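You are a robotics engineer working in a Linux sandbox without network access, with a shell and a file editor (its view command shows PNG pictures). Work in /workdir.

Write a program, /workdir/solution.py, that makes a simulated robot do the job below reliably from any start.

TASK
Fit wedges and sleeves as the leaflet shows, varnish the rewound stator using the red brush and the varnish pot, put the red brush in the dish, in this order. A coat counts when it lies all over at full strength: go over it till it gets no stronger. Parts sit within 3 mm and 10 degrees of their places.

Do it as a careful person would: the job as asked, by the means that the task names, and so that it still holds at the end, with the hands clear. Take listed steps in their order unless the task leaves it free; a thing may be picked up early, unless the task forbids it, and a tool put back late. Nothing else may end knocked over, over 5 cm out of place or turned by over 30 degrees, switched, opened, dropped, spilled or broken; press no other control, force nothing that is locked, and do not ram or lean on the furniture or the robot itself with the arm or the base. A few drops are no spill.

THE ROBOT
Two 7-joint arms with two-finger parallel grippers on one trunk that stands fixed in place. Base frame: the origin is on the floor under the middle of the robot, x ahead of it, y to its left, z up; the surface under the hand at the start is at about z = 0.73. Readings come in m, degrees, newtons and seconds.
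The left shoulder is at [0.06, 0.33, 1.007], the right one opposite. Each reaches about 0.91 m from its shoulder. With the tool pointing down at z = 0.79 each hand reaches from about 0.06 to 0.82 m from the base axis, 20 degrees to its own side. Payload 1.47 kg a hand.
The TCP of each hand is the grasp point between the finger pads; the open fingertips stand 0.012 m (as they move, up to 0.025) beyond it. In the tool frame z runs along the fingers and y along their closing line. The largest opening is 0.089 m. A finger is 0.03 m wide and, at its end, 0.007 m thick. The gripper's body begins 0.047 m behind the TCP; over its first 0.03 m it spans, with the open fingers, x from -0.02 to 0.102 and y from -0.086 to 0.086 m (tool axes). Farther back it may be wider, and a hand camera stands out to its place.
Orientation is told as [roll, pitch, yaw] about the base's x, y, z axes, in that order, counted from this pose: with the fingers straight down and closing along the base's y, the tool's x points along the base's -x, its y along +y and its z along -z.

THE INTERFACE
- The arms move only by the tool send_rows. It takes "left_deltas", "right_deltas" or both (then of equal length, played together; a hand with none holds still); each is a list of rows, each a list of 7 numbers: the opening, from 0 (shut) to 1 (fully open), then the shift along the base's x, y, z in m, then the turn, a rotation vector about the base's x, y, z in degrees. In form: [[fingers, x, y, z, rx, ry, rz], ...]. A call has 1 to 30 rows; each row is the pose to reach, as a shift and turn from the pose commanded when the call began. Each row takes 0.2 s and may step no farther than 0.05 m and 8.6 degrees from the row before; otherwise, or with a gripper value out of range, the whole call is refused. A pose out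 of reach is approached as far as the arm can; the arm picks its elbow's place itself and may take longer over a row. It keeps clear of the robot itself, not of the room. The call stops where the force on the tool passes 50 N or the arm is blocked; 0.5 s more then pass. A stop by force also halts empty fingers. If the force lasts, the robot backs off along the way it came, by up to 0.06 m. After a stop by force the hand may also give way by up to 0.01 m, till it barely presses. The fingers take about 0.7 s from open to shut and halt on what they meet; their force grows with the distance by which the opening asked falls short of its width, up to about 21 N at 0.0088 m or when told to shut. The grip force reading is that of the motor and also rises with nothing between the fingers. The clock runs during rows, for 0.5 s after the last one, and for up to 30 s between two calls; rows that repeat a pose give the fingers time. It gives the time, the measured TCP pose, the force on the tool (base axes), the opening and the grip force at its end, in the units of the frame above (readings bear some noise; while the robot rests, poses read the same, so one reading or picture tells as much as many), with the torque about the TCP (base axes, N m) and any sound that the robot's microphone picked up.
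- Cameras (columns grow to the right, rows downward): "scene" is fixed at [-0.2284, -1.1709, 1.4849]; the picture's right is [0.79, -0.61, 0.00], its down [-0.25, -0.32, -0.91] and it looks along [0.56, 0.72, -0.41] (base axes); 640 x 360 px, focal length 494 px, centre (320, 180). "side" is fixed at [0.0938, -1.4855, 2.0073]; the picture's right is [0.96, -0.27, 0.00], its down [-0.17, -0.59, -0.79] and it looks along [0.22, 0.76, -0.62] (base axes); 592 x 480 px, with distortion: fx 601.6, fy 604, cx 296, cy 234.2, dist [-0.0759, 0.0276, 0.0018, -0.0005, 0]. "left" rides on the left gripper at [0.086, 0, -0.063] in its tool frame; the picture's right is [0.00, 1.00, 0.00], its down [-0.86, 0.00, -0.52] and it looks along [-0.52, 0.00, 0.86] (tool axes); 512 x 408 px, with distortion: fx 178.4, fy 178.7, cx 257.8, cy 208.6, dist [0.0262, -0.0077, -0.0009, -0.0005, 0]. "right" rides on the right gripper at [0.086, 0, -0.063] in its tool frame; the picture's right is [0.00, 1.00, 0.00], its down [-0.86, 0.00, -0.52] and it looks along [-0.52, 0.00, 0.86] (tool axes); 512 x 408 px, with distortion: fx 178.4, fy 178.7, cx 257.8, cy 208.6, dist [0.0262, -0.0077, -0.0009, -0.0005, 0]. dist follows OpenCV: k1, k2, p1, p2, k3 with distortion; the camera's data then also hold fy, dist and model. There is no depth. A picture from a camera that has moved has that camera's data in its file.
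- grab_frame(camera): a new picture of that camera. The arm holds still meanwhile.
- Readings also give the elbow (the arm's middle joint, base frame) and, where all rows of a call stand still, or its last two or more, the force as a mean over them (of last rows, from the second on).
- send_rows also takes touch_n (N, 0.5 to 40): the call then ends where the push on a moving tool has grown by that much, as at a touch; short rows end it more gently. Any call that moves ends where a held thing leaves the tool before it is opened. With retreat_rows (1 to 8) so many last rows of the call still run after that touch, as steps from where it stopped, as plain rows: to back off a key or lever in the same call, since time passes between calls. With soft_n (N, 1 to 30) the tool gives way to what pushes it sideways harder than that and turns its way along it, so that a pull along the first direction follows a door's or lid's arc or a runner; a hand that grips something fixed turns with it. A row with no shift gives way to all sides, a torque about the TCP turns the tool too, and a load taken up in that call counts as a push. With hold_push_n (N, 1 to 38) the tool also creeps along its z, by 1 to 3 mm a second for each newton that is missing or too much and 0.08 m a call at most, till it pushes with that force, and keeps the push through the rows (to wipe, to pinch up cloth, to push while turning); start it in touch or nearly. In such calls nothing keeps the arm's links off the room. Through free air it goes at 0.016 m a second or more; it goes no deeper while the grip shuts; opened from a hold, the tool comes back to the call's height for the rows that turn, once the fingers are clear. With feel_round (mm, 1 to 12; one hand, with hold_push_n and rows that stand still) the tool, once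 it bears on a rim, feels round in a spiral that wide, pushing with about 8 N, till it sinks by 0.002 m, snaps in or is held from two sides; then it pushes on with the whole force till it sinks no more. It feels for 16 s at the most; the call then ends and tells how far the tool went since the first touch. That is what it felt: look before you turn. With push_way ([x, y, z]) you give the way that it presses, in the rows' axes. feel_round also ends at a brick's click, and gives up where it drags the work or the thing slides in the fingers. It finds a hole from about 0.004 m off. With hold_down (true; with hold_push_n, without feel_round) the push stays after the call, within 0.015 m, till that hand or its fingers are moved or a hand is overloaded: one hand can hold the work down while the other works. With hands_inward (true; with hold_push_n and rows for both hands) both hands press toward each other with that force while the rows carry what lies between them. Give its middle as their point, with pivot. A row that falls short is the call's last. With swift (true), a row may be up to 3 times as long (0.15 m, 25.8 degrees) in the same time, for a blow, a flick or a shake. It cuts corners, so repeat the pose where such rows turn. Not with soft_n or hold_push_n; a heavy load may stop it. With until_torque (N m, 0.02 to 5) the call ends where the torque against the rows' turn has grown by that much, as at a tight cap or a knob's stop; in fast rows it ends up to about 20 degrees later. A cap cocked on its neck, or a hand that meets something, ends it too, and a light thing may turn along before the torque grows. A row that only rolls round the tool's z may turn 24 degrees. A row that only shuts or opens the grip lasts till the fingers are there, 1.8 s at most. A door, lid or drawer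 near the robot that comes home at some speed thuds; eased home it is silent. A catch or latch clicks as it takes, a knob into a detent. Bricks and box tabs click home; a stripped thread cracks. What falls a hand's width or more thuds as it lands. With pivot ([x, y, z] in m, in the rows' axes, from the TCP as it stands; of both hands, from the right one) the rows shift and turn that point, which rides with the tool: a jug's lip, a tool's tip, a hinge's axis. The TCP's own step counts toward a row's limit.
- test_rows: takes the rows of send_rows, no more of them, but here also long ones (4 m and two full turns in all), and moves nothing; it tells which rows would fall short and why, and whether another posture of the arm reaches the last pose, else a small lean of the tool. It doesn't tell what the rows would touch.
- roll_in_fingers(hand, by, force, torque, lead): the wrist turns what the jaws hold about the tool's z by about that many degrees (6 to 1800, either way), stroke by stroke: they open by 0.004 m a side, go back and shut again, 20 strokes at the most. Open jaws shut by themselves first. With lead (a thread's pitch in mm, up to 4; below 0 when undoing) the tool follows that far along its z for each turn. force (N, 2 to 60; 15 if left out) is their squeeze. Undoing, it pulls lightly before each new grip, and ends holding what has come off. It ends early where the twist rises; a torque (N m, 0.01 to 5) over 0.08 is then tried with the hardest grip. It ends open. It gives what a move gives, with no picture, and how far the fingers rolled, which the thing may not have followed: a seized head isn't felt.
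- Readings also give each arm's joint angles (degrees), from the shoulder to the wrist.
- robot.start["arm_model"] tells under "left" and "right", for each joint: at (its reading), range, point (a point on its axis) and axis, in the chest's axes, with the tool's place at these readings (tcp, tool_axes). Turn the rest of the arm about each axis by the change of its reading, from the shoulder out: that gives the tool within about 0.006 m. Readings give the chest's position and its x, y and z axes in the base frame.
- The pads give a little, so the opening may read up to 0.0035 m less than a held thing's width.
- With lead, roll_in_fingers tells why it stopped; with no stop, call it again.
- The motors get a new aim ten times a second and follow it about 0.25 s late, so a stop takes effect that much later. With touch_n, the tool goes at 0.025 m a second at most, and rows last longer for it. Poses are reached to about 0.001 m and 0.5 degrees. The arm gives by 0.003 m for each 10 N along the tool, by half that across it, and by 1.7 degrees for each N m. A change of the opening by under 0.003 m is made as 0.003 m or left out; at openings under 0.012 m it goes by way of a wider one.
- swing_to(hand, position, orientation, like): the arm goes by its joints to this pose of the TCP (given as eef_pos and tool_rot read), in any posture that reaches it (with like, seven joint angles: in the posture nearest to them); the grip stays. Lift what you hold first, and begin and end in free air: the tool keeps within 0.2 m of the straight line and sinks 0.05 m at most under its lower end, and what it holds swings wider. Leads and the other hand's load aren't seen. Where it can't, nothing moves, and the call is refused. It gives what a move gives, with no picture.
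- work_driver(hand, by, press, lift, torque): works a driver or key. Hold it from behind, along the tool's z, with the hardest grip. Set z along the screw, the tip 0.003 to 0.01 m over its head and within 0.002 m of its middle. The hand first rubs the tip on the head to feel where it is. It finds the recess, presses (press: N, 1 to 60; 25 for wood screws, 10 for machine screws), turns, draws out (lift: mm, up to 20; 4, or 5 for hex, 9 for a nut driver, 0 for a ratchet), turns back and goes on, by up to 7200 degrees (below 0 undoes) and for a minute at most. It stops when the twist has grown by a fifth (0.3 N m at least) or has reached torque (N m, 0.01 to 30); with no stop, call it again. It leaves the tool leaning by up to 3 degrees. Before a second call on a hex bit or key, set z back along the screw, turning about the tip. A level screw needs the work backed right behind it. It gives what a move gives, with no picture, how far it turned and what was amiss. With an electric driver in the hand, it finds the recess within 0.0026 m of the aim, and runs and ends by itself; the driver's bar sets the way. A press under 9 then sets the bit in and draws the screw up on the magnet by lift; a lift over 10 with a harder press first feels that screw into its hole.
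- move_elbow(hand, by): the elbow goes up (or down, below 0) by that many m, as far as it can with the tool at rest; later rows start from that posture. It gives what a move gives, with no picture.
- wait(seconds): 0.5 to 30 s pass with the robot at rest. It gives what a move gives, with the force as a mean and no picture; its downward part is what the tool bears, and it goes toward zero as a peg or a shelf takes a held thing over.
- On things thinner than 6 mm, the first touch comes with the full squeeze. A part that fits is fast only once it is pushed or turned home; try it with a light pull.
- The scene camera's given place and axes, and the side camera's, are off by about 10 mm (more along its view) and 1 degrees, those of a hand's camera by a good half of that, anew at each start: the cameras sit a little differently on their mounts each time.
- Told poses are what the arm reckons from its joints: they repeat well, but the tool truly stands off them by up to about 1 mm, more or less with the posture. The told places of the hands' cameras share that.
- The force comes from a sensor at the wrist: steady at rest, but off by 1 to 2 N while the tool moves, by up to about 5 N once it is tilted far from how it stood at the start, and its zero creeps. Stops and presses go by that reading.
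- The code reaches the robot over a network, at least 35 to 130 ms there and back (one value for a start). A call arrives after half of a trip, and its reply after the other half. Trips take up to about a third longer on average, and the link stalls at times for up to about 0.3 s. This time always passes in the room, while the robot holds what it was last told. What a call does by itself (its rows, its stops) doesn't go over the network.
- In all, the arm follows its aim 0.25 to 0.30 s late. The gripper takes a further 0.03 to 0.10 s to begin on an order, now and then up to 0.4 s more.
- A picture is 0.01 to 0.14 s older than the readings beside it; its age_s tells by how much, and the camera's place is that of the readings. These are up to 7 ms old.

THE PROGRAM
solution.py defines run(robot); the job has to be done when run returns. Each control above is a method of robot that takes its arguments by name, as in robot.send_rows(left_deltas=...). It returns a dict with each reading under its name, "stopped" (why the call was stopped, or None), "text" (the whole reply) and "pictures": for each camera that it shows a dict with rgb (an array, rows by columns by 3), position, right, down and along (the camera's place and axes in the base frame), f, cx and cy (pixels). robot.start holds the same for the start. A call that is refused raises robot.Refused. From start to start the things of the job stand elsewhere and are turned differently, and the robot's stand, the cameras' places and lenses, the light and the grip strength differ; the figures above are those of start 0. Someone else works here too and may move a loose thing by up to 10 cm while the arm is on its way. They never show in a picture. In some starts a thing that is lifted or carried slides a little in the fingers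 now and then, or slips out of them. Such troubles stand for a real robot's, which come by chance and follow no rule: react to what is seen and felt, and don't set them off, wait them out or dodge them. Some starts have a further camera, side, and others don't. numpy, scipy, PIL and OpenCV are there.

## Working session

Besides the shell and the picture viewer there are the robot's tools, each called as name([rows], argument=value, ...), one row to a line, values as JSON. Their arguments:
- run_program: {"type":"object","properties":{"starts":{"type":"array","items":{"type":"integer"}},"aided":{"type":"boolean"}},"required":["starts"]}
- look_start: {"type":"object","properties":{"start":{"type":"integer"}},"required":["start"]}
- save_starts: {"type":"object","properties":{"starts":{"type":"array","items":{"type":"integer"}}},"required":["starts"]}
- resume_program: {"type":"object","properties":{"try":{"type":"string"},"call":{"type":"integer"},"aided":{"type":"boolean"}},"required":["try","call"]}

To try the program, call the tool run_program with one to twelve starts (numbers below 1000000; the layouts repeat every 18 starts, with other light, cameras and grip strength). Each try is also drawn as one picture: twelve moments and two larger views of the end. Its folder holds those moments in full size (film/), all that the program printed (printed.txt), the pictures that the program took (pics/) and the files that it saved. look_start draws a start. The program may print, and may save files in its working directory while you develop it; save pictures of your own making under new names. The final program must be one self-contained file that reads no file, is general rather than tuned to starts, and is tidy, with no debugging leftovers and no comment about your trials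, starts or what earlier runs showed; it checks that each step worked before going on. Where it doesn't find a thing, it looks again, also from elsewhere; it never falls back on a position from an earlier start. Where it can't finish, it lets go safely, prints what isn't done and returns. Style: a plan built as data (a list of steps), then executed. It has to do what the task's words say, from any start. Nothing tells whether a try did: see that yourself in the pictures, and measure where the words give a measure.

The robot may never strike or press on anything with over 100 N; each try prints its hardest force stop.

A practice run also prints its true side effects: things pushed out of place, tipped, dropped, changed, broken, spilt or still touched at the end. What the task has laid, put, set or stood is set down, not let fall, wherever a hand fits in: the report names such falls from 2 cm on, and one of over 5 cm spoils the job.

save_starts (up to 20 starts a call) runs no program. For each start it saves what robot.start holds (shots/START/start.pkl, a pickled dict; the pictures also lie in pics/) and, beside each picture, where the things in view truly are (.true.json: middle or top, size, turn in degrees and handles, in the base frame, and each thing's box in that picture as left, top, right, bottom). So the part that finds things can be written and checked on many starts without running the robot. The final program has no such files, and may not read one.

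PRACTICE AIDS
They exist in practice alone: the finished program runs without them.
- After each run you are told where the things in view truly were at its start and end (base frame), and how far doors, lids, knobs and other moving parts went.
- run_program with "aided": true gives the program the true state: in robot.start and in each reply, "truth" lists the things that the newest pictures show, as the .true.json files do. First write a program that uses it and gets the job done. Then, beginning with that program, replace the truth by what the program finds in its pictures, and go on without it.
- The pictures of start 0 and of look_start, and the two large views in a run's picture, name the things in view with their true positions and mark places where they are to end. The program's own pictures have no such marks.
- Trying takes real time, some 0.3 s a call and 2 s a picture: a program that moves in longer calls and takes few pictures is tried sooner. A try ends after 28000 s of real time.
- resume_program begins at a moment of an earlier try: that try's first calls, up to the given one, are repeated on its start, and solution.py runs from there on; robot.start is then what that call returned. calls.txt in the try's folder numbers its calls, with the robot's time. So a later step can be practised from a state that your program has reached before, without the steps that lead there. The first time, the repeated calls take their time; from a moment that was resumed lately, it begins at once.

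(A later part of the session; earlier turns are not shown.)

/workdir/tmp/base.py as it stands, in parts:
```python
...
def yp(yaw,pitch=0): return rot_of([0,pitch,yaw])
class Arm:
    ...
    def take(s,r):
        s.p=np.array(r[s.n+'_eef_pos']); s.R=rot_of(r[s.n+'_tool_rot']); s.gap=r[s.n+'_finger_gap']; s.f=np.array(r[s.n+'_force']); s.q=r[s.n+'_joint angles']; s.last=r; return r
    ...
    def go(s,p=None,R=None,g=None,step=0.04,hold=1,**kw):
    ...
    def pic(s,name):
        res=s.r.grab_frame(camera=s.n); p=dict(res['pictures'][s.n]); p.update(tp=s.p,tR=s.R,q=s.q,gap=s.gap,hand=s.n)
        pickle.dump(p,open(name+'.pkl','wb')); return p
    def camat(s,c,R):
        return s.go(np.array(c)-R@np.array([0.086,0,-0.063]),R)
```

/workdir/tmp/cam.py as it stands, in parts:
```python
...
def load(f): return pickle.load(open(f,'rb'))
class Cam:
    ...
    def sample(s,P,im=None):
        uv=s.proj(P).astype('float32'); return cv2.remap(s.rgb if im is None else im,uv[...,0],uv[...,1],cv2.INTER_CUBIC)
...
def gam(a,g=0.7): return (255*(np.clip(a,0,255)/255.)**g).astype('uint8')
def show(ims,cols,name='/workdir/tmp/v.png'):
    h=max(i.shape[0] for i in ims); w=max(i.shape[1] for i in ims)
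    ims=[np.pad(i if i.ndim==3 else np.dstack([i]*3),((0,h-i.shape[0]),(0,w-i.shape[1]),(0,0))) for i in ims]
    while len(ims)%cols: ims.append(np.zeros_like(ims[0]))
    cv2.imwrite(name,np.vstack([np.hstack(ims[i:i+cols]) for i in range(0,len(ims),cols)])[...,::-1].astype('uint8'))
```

View /workdir/tmp/v.png

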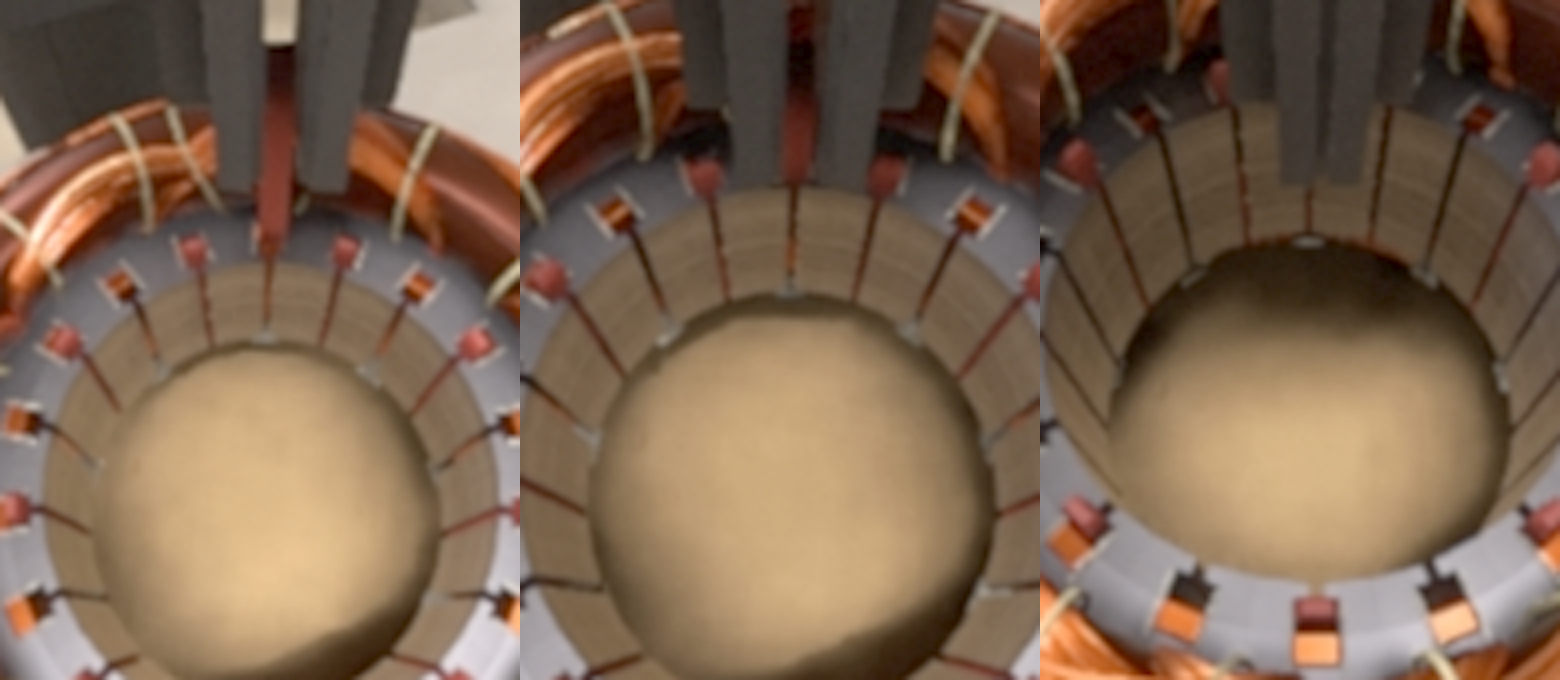

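```bash
cd /workdir; cat tmp/base.py > solution.py; cat >> solution.py <<'E'
def run(robot):
    L=Arm(robot,'left'); Rr=Arm(robot,'right'); L.g=0
    C=np.array([0.4515,-0.0165]); a=157.84; u=np.array([np.cos(np.radians(a)),np.sin(np.radians(a))]); v=np.array([-u[1],u[0]])
    L.go(L.p+[0,0,0.03])
    L.go(np.r_[C+0.04*u+0.03*v,0.875],yp(a)); L.pic('k0')
    L.go(np.r_[C+0.04*u+0.03*v,0.90],yp(a+20)); L.go(np.r_[C+0.03*u+0.03*v,0.875],yp(a+20,-10)); L.pic('k1')
    L.go(L.p+[0,0,0.03])
    L.go(np.r_[C+0.05*u+0.03*v,0.90],yp(a+90)); L.go(np.r_[C+0.04*u+0.04*v,0.875],yp(a+90)); L.pic('k2')
E
```

```text
(no output)
```

resume_program(try="007_start0", call=77)

```text
start 0: the program ran to its end; ended at 96 s after 10 calls; force stops 0; side effects: none; picture: runs/008_start0/film.png
truly, at the start (base frame, m): slot wedge middle [0.538, 0.231, 0.768], turned 0.0 degrees; slot wedge middle [0.538, 0.195, 0.768], turned 0.0 degrees; slot wedge middle [0.578, 0.231, 0.768], turned 0.0 degrees; yellow sleeve middle [0.4, 0.249, 0.761], turned -90.0 degrees; blue sleeve middle [0.4, 0.177, 0.761], turned -90.0 degrees; yellow sleeve middle [0.4, 0.213, 0.761], turned -90.0 degrees; blue sleeve middle [0.4, 0.141, 0.761], turned -90.0 degrees; red brush middle [0.381, -0.341, 0.737], turned 135.0 degrees; rewound stator middle [0.454, -0.025, 0.812], turned -162.0 degrees; varnish pot middle [0.621, -0.261, 0.761], turned -121.0 degrees; dish top [0.6, -0.409, 0.734], turned -106.0 degrees
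truly, at the end (base frame, m): slot wedge middle [0.403, 0.004, 0.795], turned 158.0 degrees; yellow sleeve middle [0.4, 0.249, 0.761], turned -90.0 degrees; blue sleeve middle [0.4, 0.177, 0.761], turned -90.0 degrees; yellow sleeve middle [0.4, 0.213, 0.761], turned -90.0 degrees; blue sleeve middle [0.4, 0.141, 0.761], turned -90.0 degrees; red brush middle [0.381, -0.341, 0.737], turned 135.0 degrees; rewound stator middle [0.454, -0.025, 0.812], turned -162.0 degrees; varnish pot middle [0.621, -0.261, 0.761], turned -121.0 degrees; dish top [0.6, -0.409, 0.734], turned -106.0 degrees; drip sheet middle [0.505, -0.04, 0.732], turned -90.0 degrees; leaflet middle [0.835, -0.018, 0.863], turned -86.0 degrees; dish middle [0.6, -0.409, 0.738], turned -106.0 degrees
```

```bash
cd /workdir/tmp; python3 -c "
from cam import *
x=np.load('he0.npy'); he=x[:6]; st=x[6:10]
ims=[]
for n in ['k0','k1']:
    c=Cam(load('../runs/008_start0/'+n+'.pkl'),he)
    res=0.0001
    Z,A=np.meshgrid(np.arange(0.835,0.81,-res),np.radians(157.84)+np.arange(0.045,-0.045,-res)/0.0504,indexing='ij')
    im=gam(c.sample(np.stack([st[0]+0.0504*np.cos(A),st[1]+0.0504*np.sin(A),Z],-1)),0.6)
    for z in range(810,836): cv2.line(im,(0,int((0.835-z/1000)/res)),(30 if z%5==0 else 8,int((0.835-z/1000)/res)),(0,255,0))
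    ims.append(im)
ims.append(gam(cv2.resize(load('../runs/008_start0/k2.pkl')['rgb'][::-1,::-1][170:270,150:375],None,fx=4,fy=4,interpolation=cv2.INTER_CUBIC)))
show(ims,1)
"
```

```text
(no output)
```

View /workdir/tmp/v.png

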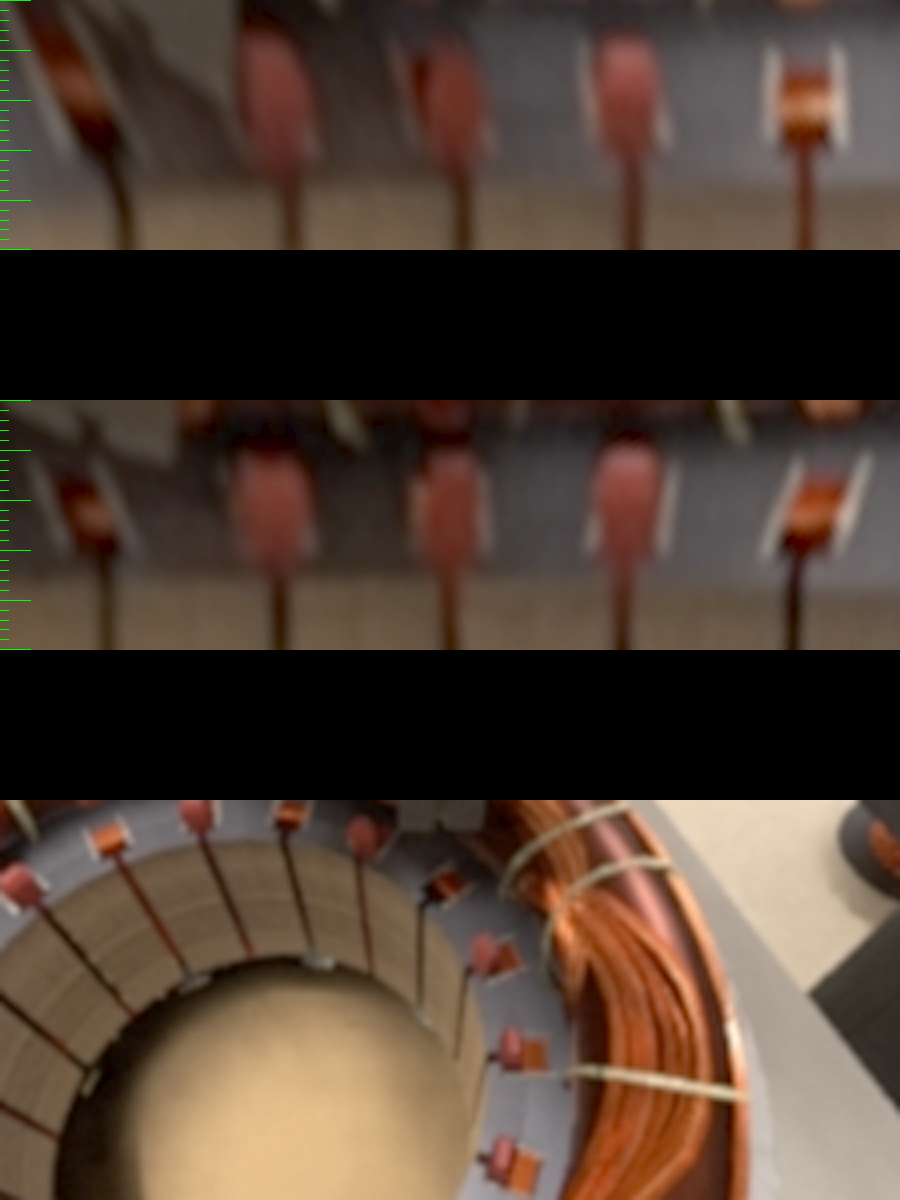

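```bash
cd /workdir
cat tmp/base.py > solution.py; cat >> solution.py <<'E'
def tr(r,names=('red brush',)):
    print([(t['centre'],t['yaw'],t['tilt']) for t in r.get('truth',[]) if t['name'] in names])
def run(robot):
    L=Arm(robot,'left'); A=Arm(robot,'right')
    L.go([0.3,0.4,1.2])
    B=np.array([0.381,-0.341]); d=np.array([np.cos(np.radians(135)),np.sin(np.radians(135))])
    A.camat([0.381,-0.341,0.95],yp(-45,25)); A.camat([0.381,-0.341,0.87],yp(-45,25));A.pic('b0')
    A.camat([0.381,-0.341,1.0],yp(-45,25));
    A.camat([0.621,-0.261,1.0],yp(-45,25));A.camat([0.621,-0.261,0.93],yp(-45,25)); A.pic('b1')
    A.camat([0.58,-0.22,0.93],yp(-45,10)); A.pic('b2')
    R=yp(-45,45)
    corner=np.array([-0.015,0,0.0235])
    def at(z): return np.r_[B-0.04*d,z]-R@corner
    A.go(at(0.90),R,g=0.5); A.go(at(0.76),R); A.pic('b3'); A.go(at(0.725),R,touch_n=3); print('table',A.p+R@corner)
    A.go(A.p+[0,0,0.002],R); A.go(g=0,hold=3); print(A.gap); A.pic('b4')
    A.go(A.p+[0,0,0.2],R); A.pic('b5'); A.go(); tr(A.last)
    A.go([0.5,-0.28,1.0],yp(0,-45)); print(A.err,A.q); A.pic('b6'); A.go(); tr(A.last); print(A.p,A.last['right_tool_rot'])
    L.camat([0.5,-0.03,0.97],yp(-90+360,-50)) if False else None
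E
```

```text
(no output)
```

run_program(starts=[0], aided=true)

```text
start 0: the program ran to its end; ended at 31 s after 23 calls; force stops 0; side effects: rw brush is still touched; picture: runs/009_start0/film.png
truly, at the start (base frame, m): slot wedge middle [0.538, 0.231, 0.768], turned 0.0 degrees; slot wedge middle [0.538, 0.195, 0.768], turned 0.0 degrees; slot wedge middle [0.578, 0.231, 0.768], turned 0.0 degrees; yellow sleeve middle [0.4, 0.249, 0.761], turned -90.0 degrees; blue sleeve middle [0.4, 0.177, 0.761], turned -90.0 degrees; yellow sleeve middle [0.4, 0.213, 0.761], turned -90.0 degrees; blue sleeve middle [0.4, 0.141, 0.761], turned -90.0 degrees; red brush middle [0.381, -0.341, 0.737], turned 135.0 degrees; rewound stator middle [0.454, -0.025, 0.812], turned -162.0 degrees; varnish pot middle [0.621, -0.261, 0.761], turned -121.0 degrees; dish top [0.6, -0.409, 0.734], turned -106.0 degrees
truly, at the end (base frame, m): yellow sleeve middle [0.4, 0.249, 0.761], turned -90.0 degrees; blue sleeve middle [0.4, 0.177, 0.761], turned -90.0 degrees; yellow sleeve middle [0.4, 0.213, 0.761], turned -90.0 degrees; blue sleeve middle [0.4, 0.141, 0.761], turned -90.0 degrees; red brush middle [0.522, -0.279, 0.954], turned 73.0 degrees; rewound stator middle [0.454, -0.025, 0.812], turned -162.0 degrees; varnish pot middle [0.621, -0.261, 0.761], turned -121.0 degrees; dish top [0.6, -0.409, 0.734], turned -106.0 degrees; dish middle [0.6, -0.409, 0.738], turned -106.0 degrees; drip sheet middle [0.505, -0.04, 0.732], turned -90.0 degrees
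stopped stopped in row 2 (right hand): the force on the tool changed by as much as was asked; the commanded pose now lies on the row's line, as far along as the tool got
table [ 0.40975    -0.36945     0.73077639]
0.0177
[([0.382, -0.342, 0.937], 135.0, 0)]
(array([ 0.3,  0.7, -0.1]), array([ 0.21, -0.  , -0.29])) [3.5, -28.1, -0.1, 158.4, -27.9, 5.4, -149.5]
[([0.522, -0.279, 0.954], 73.0, 90)]
[ 0.5004 -0.2796  1.    ] [0.3, -45.0, -0.5]
```

```bash
cd /workdir/tmp; python3 -c "
from cam import *
d='../runs/009_start0/'
def im(n,k=1): return gam(cv2.resize(load(d+n+'.pkl')['rgb'][::-1,::-1],None,fx=k,fy=k,interpolation=cv2.INTER_CUBIC),0.8)
show([im('b0'),im('b1'),im('b2'),im('b3'),im('b5'),im('b6')],3)
"
```

```text
(no output)
```

View /workdir/tmp/v.png

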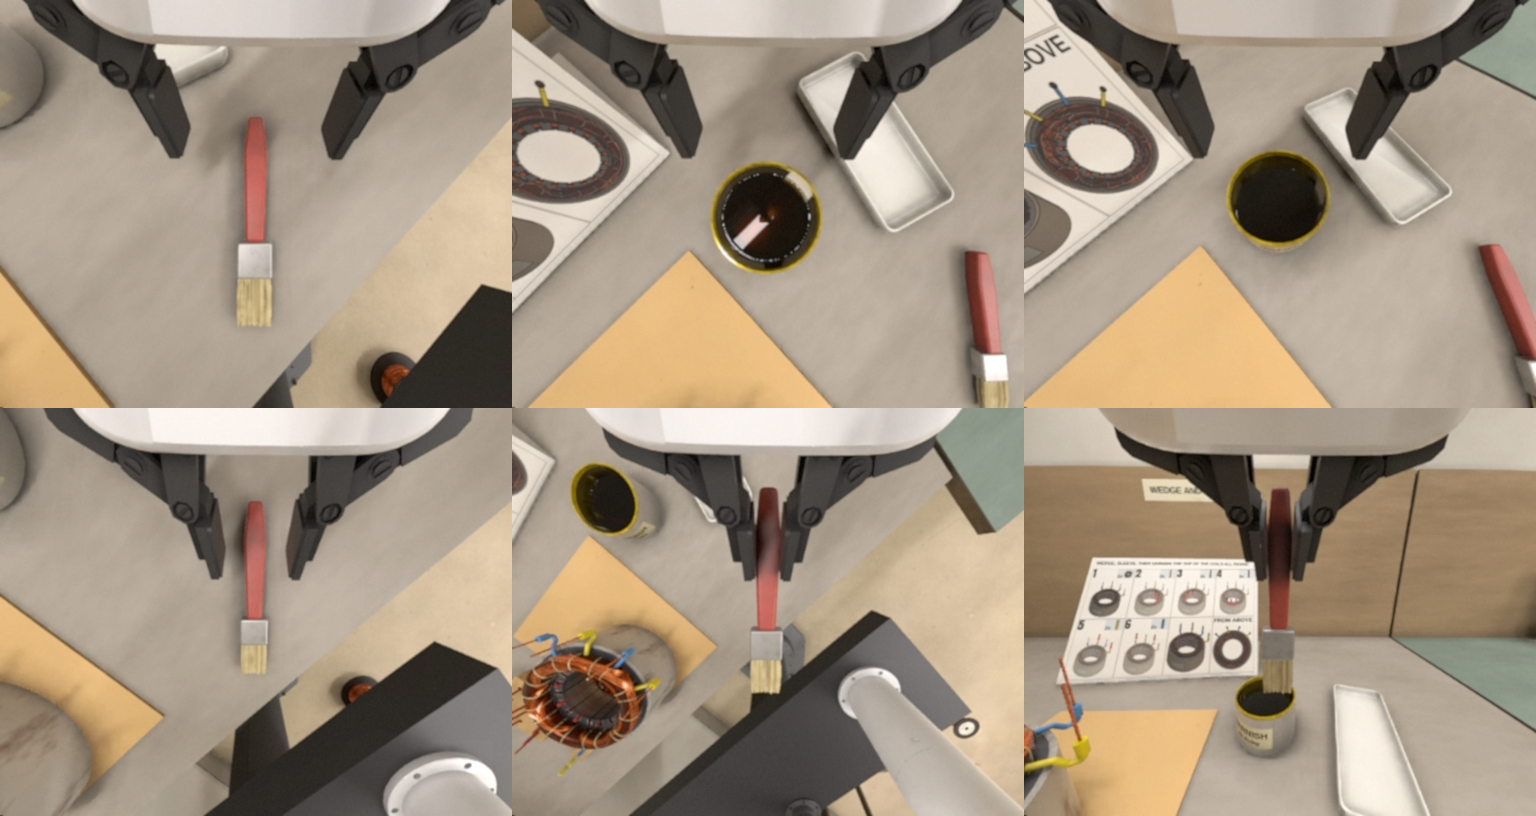

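```bash
cd /workdir; cat tmp/base.py > solution.py; cat >> solution.py <<'E'
def tr(r,names=('red brush',)):
    print([(t['centre'],t['yaw'],t['tilt']) for t in r.get('truth',[]) if t['name'] in names])
def run(robot):
    L=Arm(robot,'left'); A=Arm(robot,'right'); A.g=0
    C=np.array([0.4515,-0.0165])
    R=yp(0,-45); tip=R.T@np.array([0.0216,0,-0.124])
    def at(x,y,z): return np.array([x,y,z])-R@tip
    L.go([0.45,0.2,1.1],yp(270-360+90)); 
    L.go([0.47,0.2,1.1],yp(90,0)); L.camat([0.47,0.04,0.99],yp(90,45)); L.pic('o0'); L.go([0.47,0.25,1.05],yp(90,0))
    A.go(at(0.621,-0.261,0.83),R); A.go(at(0.621,-0.261,0.785),R); A.pic('d0')
    for z in (0.775,0.765,0.755):
        A.go(at(0.621,-0.261,z),R,touch_n=3); print(z,A.f); A.pic('d%d'%(z*1000))
    A.go(at(0.621,-0.261,0.80),R); A.pic('d1'); A.take(robot.wait(seconds=3)); A.pic('d2')
    A.go(at(0.621,-0.261,0.91),R)
    def ring(a,z,r=0.072): return at(C[0]+r*np.cos(np.radians(a)),C[1]+r*np.sin(np.radians(a)),z)
    A.go(ring(0,0.91),R); A.go(ring(0,0.85),R); A.pic('e0')
    for z in np.arange(0.848,0.825,-0.002):
        A.go(ring(0,z),R,hold=2); print(round(z,3),np.round((A.p+R@tip)[2],4),A.f)
        if A.f[2]>3: break
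    A.pic('e1')
    for a in range(10,100,10):
        A.go(ring(a,z),R,step=0.005); print(a,np.round((A.p+R@tip)[2],4),A.f)
    A.pic('e2'); A.go(); tr(A.last)
    A.go(ring(90,0.91),R); A.go(at(0.621,-0.261,0.91),R); A.go(at(0.621,-0.261,0.80),R)
    L.camat([0.47,0.04,0.99],yp(90,45)); L.pic('o1')
E
```

```text
(no output)
```

resume_program(try="009_start0", call=23, aided=true)

```text
start 0: the program ran to its end; ended at 83 s after 42 calls; force stops 0; side effects: rw brush is still touched; picture: runs/010_start0/film.png
truly, at the start (base frame, m): slot wedge middle [0.538, 0.231, 0.768], turned 0.0 degrees; slot wedge middle [0.538, 0.195, 0.768], turned 0.0 degrees; slot wedge middle [0.578, 0.231, 0.768], turned 0.0 degrees; yellow sleeve middle [0.4, 0.249, 0.761], turned -90.0 degrees; blue sleeve middle [0.4, 0.177, 0.761], turned -90.0 degrees; yellow sleeve middle [0.4, 0.213, 0.761], turned -90.0 degrees; blue sleeve middle [0.4, 0.141, 0.761], turned -90.0 degrees; red brush middle [0.381, -0.341, 0.737], turned 135.0 degrees; rewound stator middle [0.454, -0.025, 0.812], turned -162.0 degrees; varnish pot middle [0.621, -0.261, 0.761], turned -121.0 degrees; dish top [0.6, -0.409, 0.734], turned -106.0 degrees
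truly, at the end (base frame, m): slot wedge middle [0.492, 0.159, 0.768], turned 0.0 degrees; slot wedge middle [0.538, 0.159, 0.768], turned 0.0 degrees; slot wedge middle [0.572, 0.159, 0.768], turned 0.0 degrees; yellow sleeve middle [0.4, 0.249, 0.761], turned -90.0 degrees; blue sleeve middle [0.4, 0.177, 0.761], turned -90.0 degrees; yellow sleeve middle [0.4, 0.213, 0.761], turned -90.0 degrees; blue sleeve middle [0.4, 0.141, 0.761], turned -90.0 degrees; red brush middle [0.629, -0.26, 0.882], turned -3.0 degrees; rewound stator middle [0.454, -0.025, 0.812], turned -162.0 degrees; varnish pot middle [0.621, -0.261, 0.761], turned -121.0 degrees; dish top [0.6, -0.409, 0.734], turned -106.0 degrees; drip sheet middle [0.505, -0.04, 0.732], turned -90.0 degrees; dish middle [0.6, -0.409, 0.738], turned -106.0 degrees; leaflet middle [0.835, -0.018, 0.863], turned -86.0 degrees
0.775 [-0.3 -0.3 -1.2]
0.765 [-0.2 -0.4 -0.7]
0.755 [ 0.  -0.1 -0.9]
0.848 0.8485 [-0.3 -0.5 -0.7]
0.846 0.8465 [-0.1 -0.8 -1.1]
0.844 0.8456 [-0.3 -1.4  3.6]
10 0.8454 [-0.9 -3.4  7.3]
20 0.8454 [ 0.5 -3.2  7.9]
30 0.8453 [ 0.7 -3.6  9.8]
40 0.8449 [ 0.8 -4.1 11.9]
50 0.843 [-0.8 -4.7 11.6]
60 0.8402 [ 1.  -1.6  4. ]
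70 0.8413 [ 0.3 -0.6 -1. ]
80 0.8442 [ 0.2 -0.7 -0.8]
90 0.8445 [ 0.2 -0.8 -1. ]
[([0.46, 0.055, 0.926], -4.0, 103)]
```

```bash
cd /workdir/tmp; python3 -c "
from cam import *
d='../runs/010_start0/'
def im(n,k=1): return gam(cv2.resize(load(d+n+'.pkl')['rgb'][::-1,::-1],None,fx=k,fy=k,interpolation=cv2.INTER_CUBIC),0.8)
he=np.load('he0.npy')[:6]
def top(n): return gam(Cam(load(d+n+'.pkl'),he).top([0.4515,-0.0165],0.84,0.1,0.0004),0.8)
show([top('o0'),top('o1'),im('e2'),im('d765'),im('d2'),im('e1')],3)
"
```

```text
(no output)
```

View /workdir/tmp/v.png

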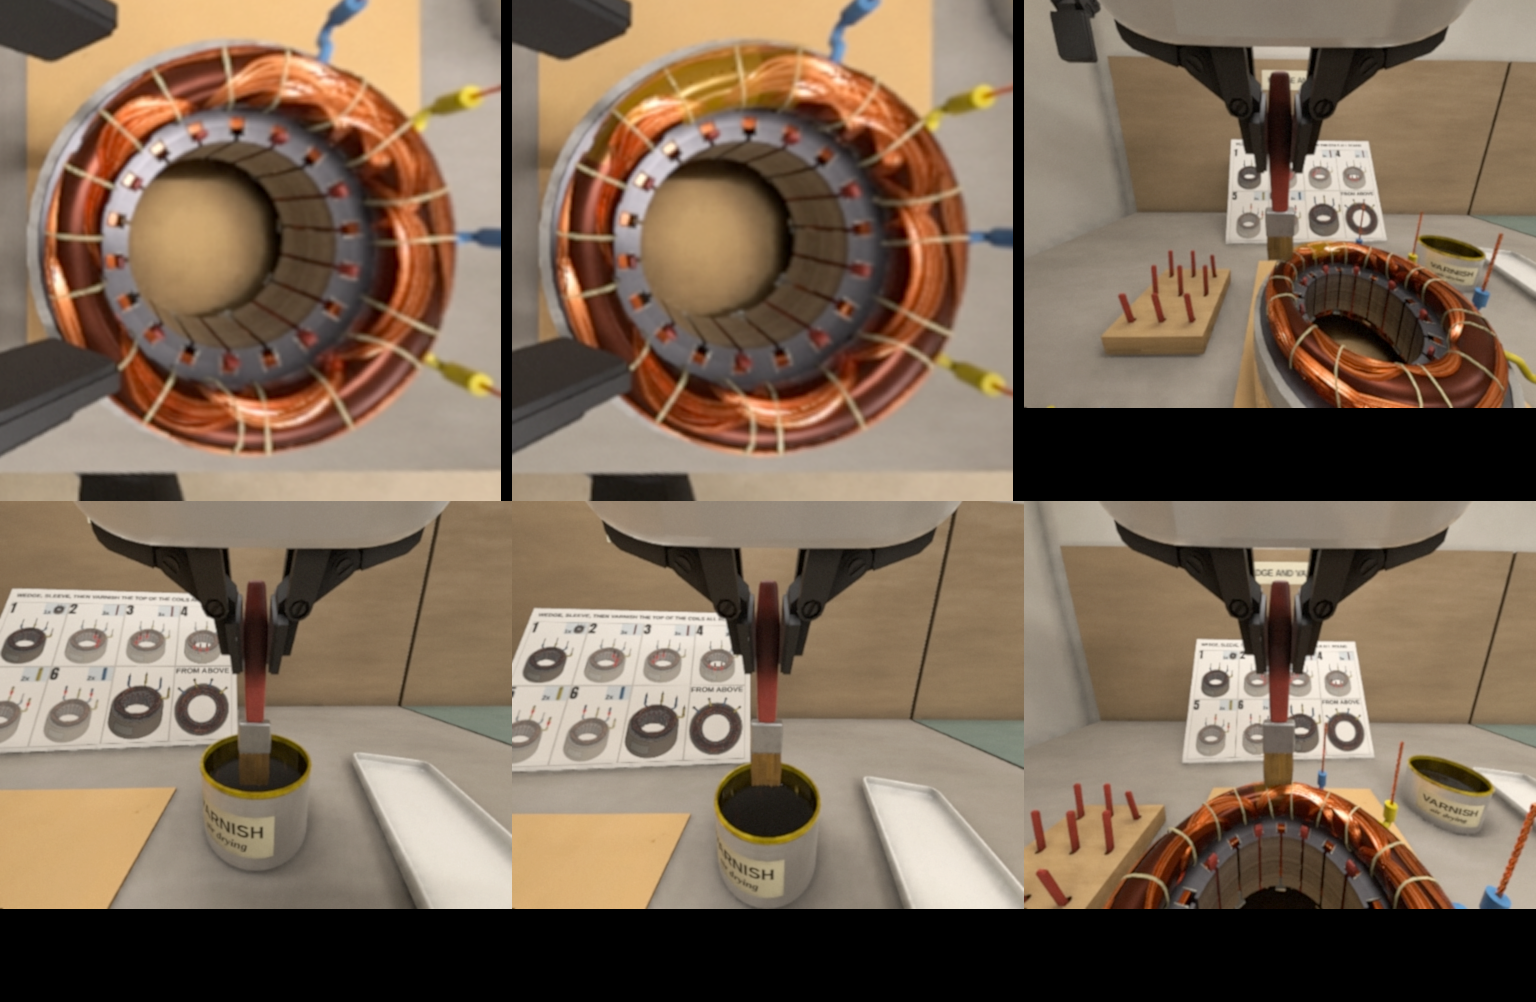

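```bash
cd /workdir
cat tmp/base.py > solution.py; cat >> solution.py <<'E'
def tr(r,names=('red brush',)):
    print([(t['centre'],t['yaw'],t['tilt']) for t in r.get('truth',[]) if t['name'] in names])
def run(robot):
    L=Arm(robot,'left'); A=Arm(robot,'right'); A.g=0
    C=np.array([0.4515,-0.0165])
    R=yp(0,-45); tip=R.T@np.array([0.0216,0,-0.124])
    def at(x,y,z): return np.array([x,y,z])-R@tip
    L.go([0.47,0.25,1.1],yp(90,0),g=0)
    def look(n):
        L.camat([0.4515,0.0,1.0],yp(90,35)); L.camat([0.4515,0.0,1.0],yp(90,35)); L.pic(n); L.go([0.47,0.25,1.1],yp(90,35))
    def rp(a,r): return np.r_[C+r*np.array([np.cos(np.radians(a)),np.sin(np.radians(a))]),0]
    def ring(a,z,r=0.072): return at(*rp(a,r)[:2],z)
    def dip():
        A.go(at(0.621,-0.261,0.83),R); A.go(at(0.621,-0.261,0.755),R,hold=3); A.go(at(0.621,-0.261,0.91),R)
    def stroke(a0,a1,r,da,N):
        A.go(ring(a0,0.91,r),R); A.go(ring(a0,0.85,r),R); A.go(ring(a0,0.838,r),R,touch_n=1.5); print('touch',(A.p+R@tip).round(4),A.f)
        angs=np.arange(a0,a1+0.01,da)
        for i in range(0,len(angs)-1,30):
            rows=[[0,*map(float,rp(a,r)-rp(angs[i],r)),0,0,0] for a in angs[i+1:i+31]]
            res=A.take(robot.send_rows(right_deltas=rows,hold_push_n=N,push_way=[0,0,-1])); print(res['stopped'],(A.p+R@tip-rp(angs[min(i+30,len(angs)-1)],r)).round(4),A.f,res['time_s']); tr(res)
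        A.go(A.p+[0,0,0.065],R); A.pic('w'); A.go(at(0.621,-0.261,0.91),R)
    A.go(at(0.621,-0.261,0.91),R)
    look('o0')
    dip(); stroke(0,360,0.072,4,2); look('o1')
    print(A.last['text'][-300:])
    dip(); stroke(180,540,0.072,4,2); look('o2')
    dip(); stroke(90,450,0.072,4,2); look('o3')
E
```

```text
(no output)
```

resume_program(try="009_start0", call=23, aided=true)

```text
start 0: the program ran to its end; ended at 160 s after 54 calls; force stops 0; side effects: rw brush is still touched; picture: runs/011_start0/film.png
truly, at the start (base frame, m): slot wedge middle [0.538, 0.231, 0.768], turned 0.0 degrees; slot wedge middle [0.538, 0.195, 0.768], turned 0.0 degrees; slot wedge middle [0.578, 0.231, 0.768], turned 0.0 degrees; yellow sleeve middle [0.4, 0.249, 0.761], turned -90.0 degrees; blue sleeve middle [0.4, 0.177, 0.761], turned -90.0 degrees; yellow sleeve middle [0.4, 0.213, 0.761], turned -90.0 degrees; blue sleeve middle [0.4, 0.141, 0.761], turned -90.0 degrees; red brush middle [0.381, -0.341, 0.737], turned 135.0 degrees; rewound stator middle [0.454, -0.025, 0.812], turned -162.0 degrees; varnish pot middle [0.621, -0.261, 0.761], turned -121.0 degrees; dish top [0.6, -0.409, 0.734], turned -106.0 degrees
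truly, at the end (base frame, m): slot wedge middle [0.572, 0.159, 0.768], turned 0.0 degrees; blue sleeve middle [0.4, 0.177, 0.761], turned -90.0 degrees; blue sleeve middle [0.4, 0.141, 0.761], turned -90.0 degrees; red brush middle [0.623, -0.261, 0.996], turned 4.0 degrees; rewound stator middle [0.454, -0.025, 0.812], turned -162.0 degrees; varnish pot middle [0.621, -0.261, 0.761], turned -121.0 degrees; dish top [0.6, -0.409, 0.734], turned -106.0 degrees; dish middle [0.6, -0.409, 0.738], turned -106.0 degrees; drip sheet middle [0.505, -0.04, 0.732], turned -90.0 degrees; leaflet middle [0.835, -0.018, 0.863], turned -86.0 degrees
stopped stopped in row 2 (right hand): the force on the tool changed by as much as was asked; the commanded pose now lies on the row's line, as far along as the tool got
touch [ 0.5233 -0.0162  0.844 ] [-0.4 -0.2  0. ]
None [-2.000e-04  0.000e+00  8.436e-01] [ 0.1 -0.7  2.4] 57.3
[([0.417, 0.047, 0.923], 9.0, 93)]
None [0.000e+00 1.000e-04 8.437e-01] [-1.4  0.1  2.1] 64.0
[([0.418, -0.078, 0.923], 12.0, 93)]
None [0.000e+00 3.000e-04 8.435e-01] [ 0.  -1.7  2.2] 70.6
[([0.526, -0.016, 0.923], 2.0, 93)]
77
right_grip_force: 20.8
right_joint angles: [11.9, -10.3, -6.5, 137.0, -29.8, 9.3, -147.3]
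right_elbow: [0.0601, -0.3361, 1.3051]
right joints allow a turn about the tool's z of: [360.0, -30.0]
chest position: [0.0002, -0.0001, 1.007]
chest axes: [[1.0, 0.0, 0.0], [0.0, 1.0, 0.0], [0.0, 0.0, 1.0]]
stopped stopped in row 2 (right hand): the force on the tool changed by as much as was asked; the commanded pose now lies on the row's line, as far along as the tool got
touch [ 0.3796 -0.0158  0.8407] [ 0.1 -0.7  0. ]
None [-0.      0.001   0.8406] [-0.6 -1.   2.4] 96.7
[([0.489, -0.078, 0.923], -2.0, 92)]
None [0.000e+00 6.000e-04 8.403e-01] [ 0.8 -1.4  2. ] 103.3
[([0.489, 0.047, 0.923], -4.0, 92)]
None [-3.000e-04  4.000e-04  8.404e-01] [0.2 0.7 1.7] 110.0
[([0.381, -0.015, 0.923], 6.0, 93)]
touch [0.4518 0.0552 0.8386] [ 0.3 -0.4 -1.1]
None [-3.000e-04  1.100e-03  8.368e-01] [-0.4  0.4  1.8] 136.6
[([0.391, -0.051, 0.923], 12.0, 93)]
None [-1.000e-04  1.000e-04  8.371e-01] [ 0.1 -1.4  2. ] 143.2
[([0.516, -0.052, 0.923], 3.0, 93)]
None [-4.000e-04 -1.000e-04  8.371e-01] [ 1.1 -0.9  1.7] 149.8
[([0.453, 0.056, 0.923], 4.0, 93)]
```

```bash
cd /workdir/tmp; python3 -c "
from cam import *
d='../runs/011_start0/'
he=np.load('he0.npy')[:6]
def pol(n):
    c=Cam(load(d+n+'.pkl'),he)
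    R,A=np.meshgrid(np.arange(0.095,0.05,-0.0003),np.radians(np.arange(0,360,0.24)),indexing='ij')
    return c.sample(np.stack([0.4515+R*np.cos(A),-0.0165+R*np.sin(A),np.full_like(R,0.843)],-1))
P=[pol('o%d'%i) for i in range(4)]
ims=[gam(p,0.8) for p in P]+[np.clip(128+2*(P[i].astype(int)-P[i-1]),0,255).astype('uint8') for i in (1,2,3)]
for im in ims:
    for r in range(50,96,5): cv2.line(im,(0,int((95-r)/0.3)),(30 if r%10==0 else 10,int((95-r)/0.3)),(0,255,0))
show(ims,1)
"
```

```text
(no output)
```

View /workdir/tmp/v.png

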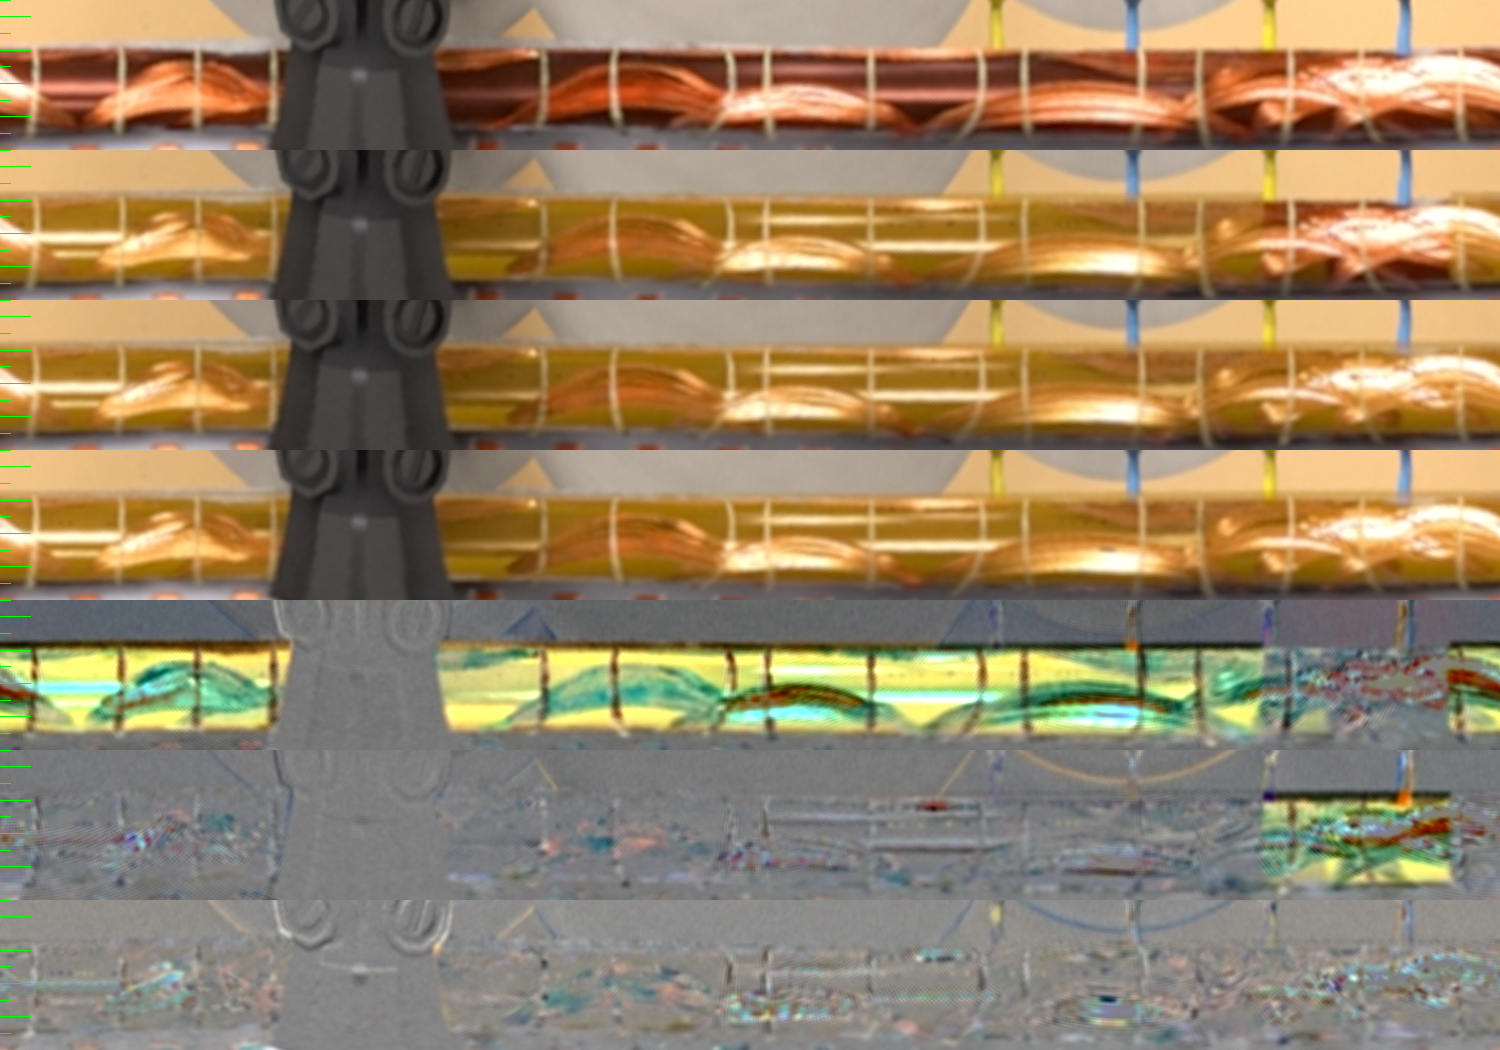

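```bash
cd /workdir
cat tmp/base.py > solution.py; cat >> solution.py <<'E'
def tr(r,names=('yellow sleeve',)):
    print([(t['centre'],t['yaw'],t['tilt']) for t in r.get('truth',[]) if t['name'] in names and t['centre'][2]>0.765])
def run(robot):
    L=Arm(robot,'left'); A=Arm(robot,'right')
    A.camat([0.45,-0.25,1.02],yp(90-360,-59) if 0 else yp(0,-59)); A.camat([0.40,-0.25,1.02],yp(50,-59))
    P=np.array([0.40,-0.25,1.0])+0.27*np.array([np.cos(np.radians(50)),np.sin(np.radians(50)),0])
    L.go(P,yp(50),g=0.16); L.go(P,yp(50)); L.pic('gl0'); A.pic('g0')
    L.go(P,yp(140)); L.go(P,yp(140)); L.pic('gl1'); A.pic('g1')
    A.go([0.3,-0.4,1.15])
    S=np.array([0.400,0.249]); R=yp(90)
    L.go([*S,0.95],R,g=0.22); L.go([*S,0.83],R); L.go([*S,0.83],R); L.pic('s0'); L.go([*S,0.795],R,touch_n=4); L.go([*S,0.795],R); print(L.err)
    p0=L.p; L.go(g=0,hold=3); print(L.gap,L.f); L.pic('s1')
    tip=L.R.T@(np.r_[S,0.740]-L.p)
    L.go([*S,0.85],R,step=0.01); print(L.f); L.go([*S,0.97],R); L.pic('s2'); L.go(); tr(L.last); print(L.p)
    C=np.array([0.4515,-0.0165]); a=np.radians(-162.16+42); T=C+0.112*np.array([np.cos(a),np.sin(a)])
    R=yp(239.8)
    def at(z): return np.r_[T,z]-R@tip
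    L.go([0.45,0.1,0.98],yp(170)); L.go(at(0.93),R); L.pic('s3'); L.go(at(0.90),R); L.go(at(0.895),R); L.pic('s4')
    for z in np.arange(0.893,0.825,-0.003):
        r=L.go(at(z),R,touch_n=3,step=0.001,hold=1); print(round(z,4),L.err[0],np.round((L.p+R@tip)[2],4),L.f)
        if r['stopped'] or L.f[2]>3: break
    L.pic('s5'); L.go(g=0.22,hold=3); L.go(L.p+[0,0,0.06],R); L.pic('s6'); L.go(); tr(L.last)
E
```

```text
(no output)
```

run_program(starts=[0], aided=true)

```text
start 0: the program ran to its end; ended at 76 s after 55 calls; force stops 0; side effects: none; picture: runs/012_start0/film.png
truly, at the start (base frame, m): slot wedge middle [0.538, 0.231, 0.768], turned 0.0 degrees; slot wedge middle [0.538, 0.195, 0.768], turned 0.0 degrees; slot wedge middle [0.578, 0.231, 0.768], turned 0.0 degrees; yellow sleeve middle [0.4, 0.249, 0.761], turned -90.0 degrees; blue sleeve middle [0.4, 0.177, 0.761], turned -90.0 degrees; yellow sleeve middle [0.4, 0.213, 0.761], turned -90.0 degrees; blue sleeve middle [0.4, 0.141, 0.761], turned -90.0 degrees; red brush middle [0.381, -0.341, 0.737], turned 135.0 degrees; rewound stator middle [0.454, -0.025, 0.812], turned -162.0 degrees; varnish pot middle [0.621, -0.261, 0.761], turned -121.0 degrees; dish top [0.6, -0.409, 0.734], turned -106.0 degrees
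truly, at the end (base frame, m): yellow sleeve middle [0.395, -0.113, 0.856], turned 60.0 degrees; blue sleeve middle [0.4, 0.177, 0.761], turned -90.0 degrees; yellow sleeve middle [0.4, 0.213, 0.761], turned -90.0 degrees; blue sleeve middle [0.4, 0.141, 0.761], turned -90.0 degrees; red brush middle [0.381, -0.341, 0.737], turned 135.0 degrees; rewound stator middle [0.454, -0.025, 0.812], turned -162.0 degrees; varnish pot middle [0.621, -0.261, 0.761], turned -121.0 degrees; dish top [0.6, -0.409, 0.734], turned -106.0 degrees; drip sheet middle [0.505, -0.04, 0.732], turned -90.0 degrees; dish middle [0.6, -0.409, 0.738], turned -106.0 degrees
(array([ 0.6,  0. , -0.5]), array([0.1, 0.1, 0.2]))
0.0081 [-0.2  0.4  0.3]
[-0.1  0.3  0.1]
[([0.4, 0.248, 0.936], -90.0, 1)]
[0.3998 0.248  0.9694]
0.893 [-0.1  0.1 -1. ] 0.892 [-0.3  0.3  0.2]
0.89 [-0.1 -0.3  0.6] 0.8906 [-0.2  0.5  0.3]
0.887 [0.5 0.7 0.1] 0.8871 [-0.1  0.3  0.3]
0.884 [-0.3 -0.3 -0.1] 0.8839 [-0.1  0.5  0.1]
0.881 [ 0.  -0.3  0.1] 0.8811 [-0.1  0.4  0.2]
0.878 [ 0.  -0.2  0.2] 0.8782 [-0.1  0.4  0.1]
0.875 [0.  0.2 0.4] 0.8754 [-0.1  0.3  0.2]
0.872 [ 0.4  0.4 -0.7] 0.8713 [-0.1  0.4  0.1]
0.869 [-0.7 -0.5  0.3] 0.8693 [-0.3  0.4  0.2]
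0.866 [ 0.3  0.6 -0.3] 0.8657 [-0.3  0.3  0.2]
0.863 [-0.1 -0.6  0.5] 0.8635 [-0.2  0.3  0.3]
0.86 [-0.2 -0.2 -0.7] 0.8593 [-0.3  0.4  0.3]
0.857 [0.4 0.3 0.1] 0.8571 [-0.2  0.4  0.4]
0.854 [-0.2  0.3 -0.2] 0.8538 [-0.1  0.5  0.2]
0.851 [0.1 0.2 0.6] 0.8516 [-0.1  0.5  0.2]
0.848 [-0.1 -0.4 -0.3] 0.8477 [-0.2  0.4  0.1]
0.845 [ 0.  -0.2  0.2] 0.8452 [-0.2  0.3  0.3]
0.842 [-0.1  0.7  0.2] 0.8422 [-0.1  0.5  0.1]
0.839 [ 0.6 -0.5 -0. ] 0.839 [-0.1  0.4  0.2]
0.836 [-0.8  0.2 -0.3] 0.8357 [0.1 0.4 0.3]
stopped stopped in row 4 (left hand): the force on the tool changed by as much as was asked; the commanded pose now lies on the row's line, as far along as the tool got
0.833 [-0.8  0.2 -0.3] 0.835 [0.  0.3 0.6]
[([0.395, -0.113, 0.856], 60.0, 0)]
```

```bash
cd /workdir/tmp; python3 -c "
from cam import *
d='../runs/012_start0/'
def im(n,k=1): return gam(cv2.resize(load(d+n+'.pkl')['rgb'][::-1,::-1],None,fx=k,fy=k,interpolation=cv2.INTER_CUBIC),0.8)
def zo(n): return gam(cv2.resize(load(d+n+'.pkl')['rgb'][::-1,::-1][90:260,190:320],None,fx=2.9,fy=2.9,interpolation=cv2.INTER_CUBIC),0.7)
def side(n,m,ax):
    c=Cam(load(d+n+'.pkl')); l=load(d+m+'.pkl'); res=0.0004
    Z,X=np.meshgrid(np.arange(-0.16,0.04,res),np.arange(-0.13,0.13,res),indexing='ij')
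    e=l['tR'][:,ax]; o=gam(c.sample(l['tp']+X[...,None]*e+Z[...,None]*l['tR'][:,2]),0.6)
    for z in range(-160,41,10): cv2.line(o,(0,int((z/1000+0.16)/res)),(25 if z%50==0 else 8,int((z/1000+0.16)/res)),(0,255,0))
    for x in range(-130,131,10): cv2.line(o,(int((x/1000+0.13)/res),499),(int((x/1000+0.13)/res),499-(25 if x%50==0 else 8)),(0,255,0))
    return o
a=np.hstack([side('g0','gl0',1),side('g1','gl1',0)]); b=np.hstack([zo(n) for n in ('s0','s2','s4','s6')])
show([a,b],1)
"
```

```text
(no output)
```

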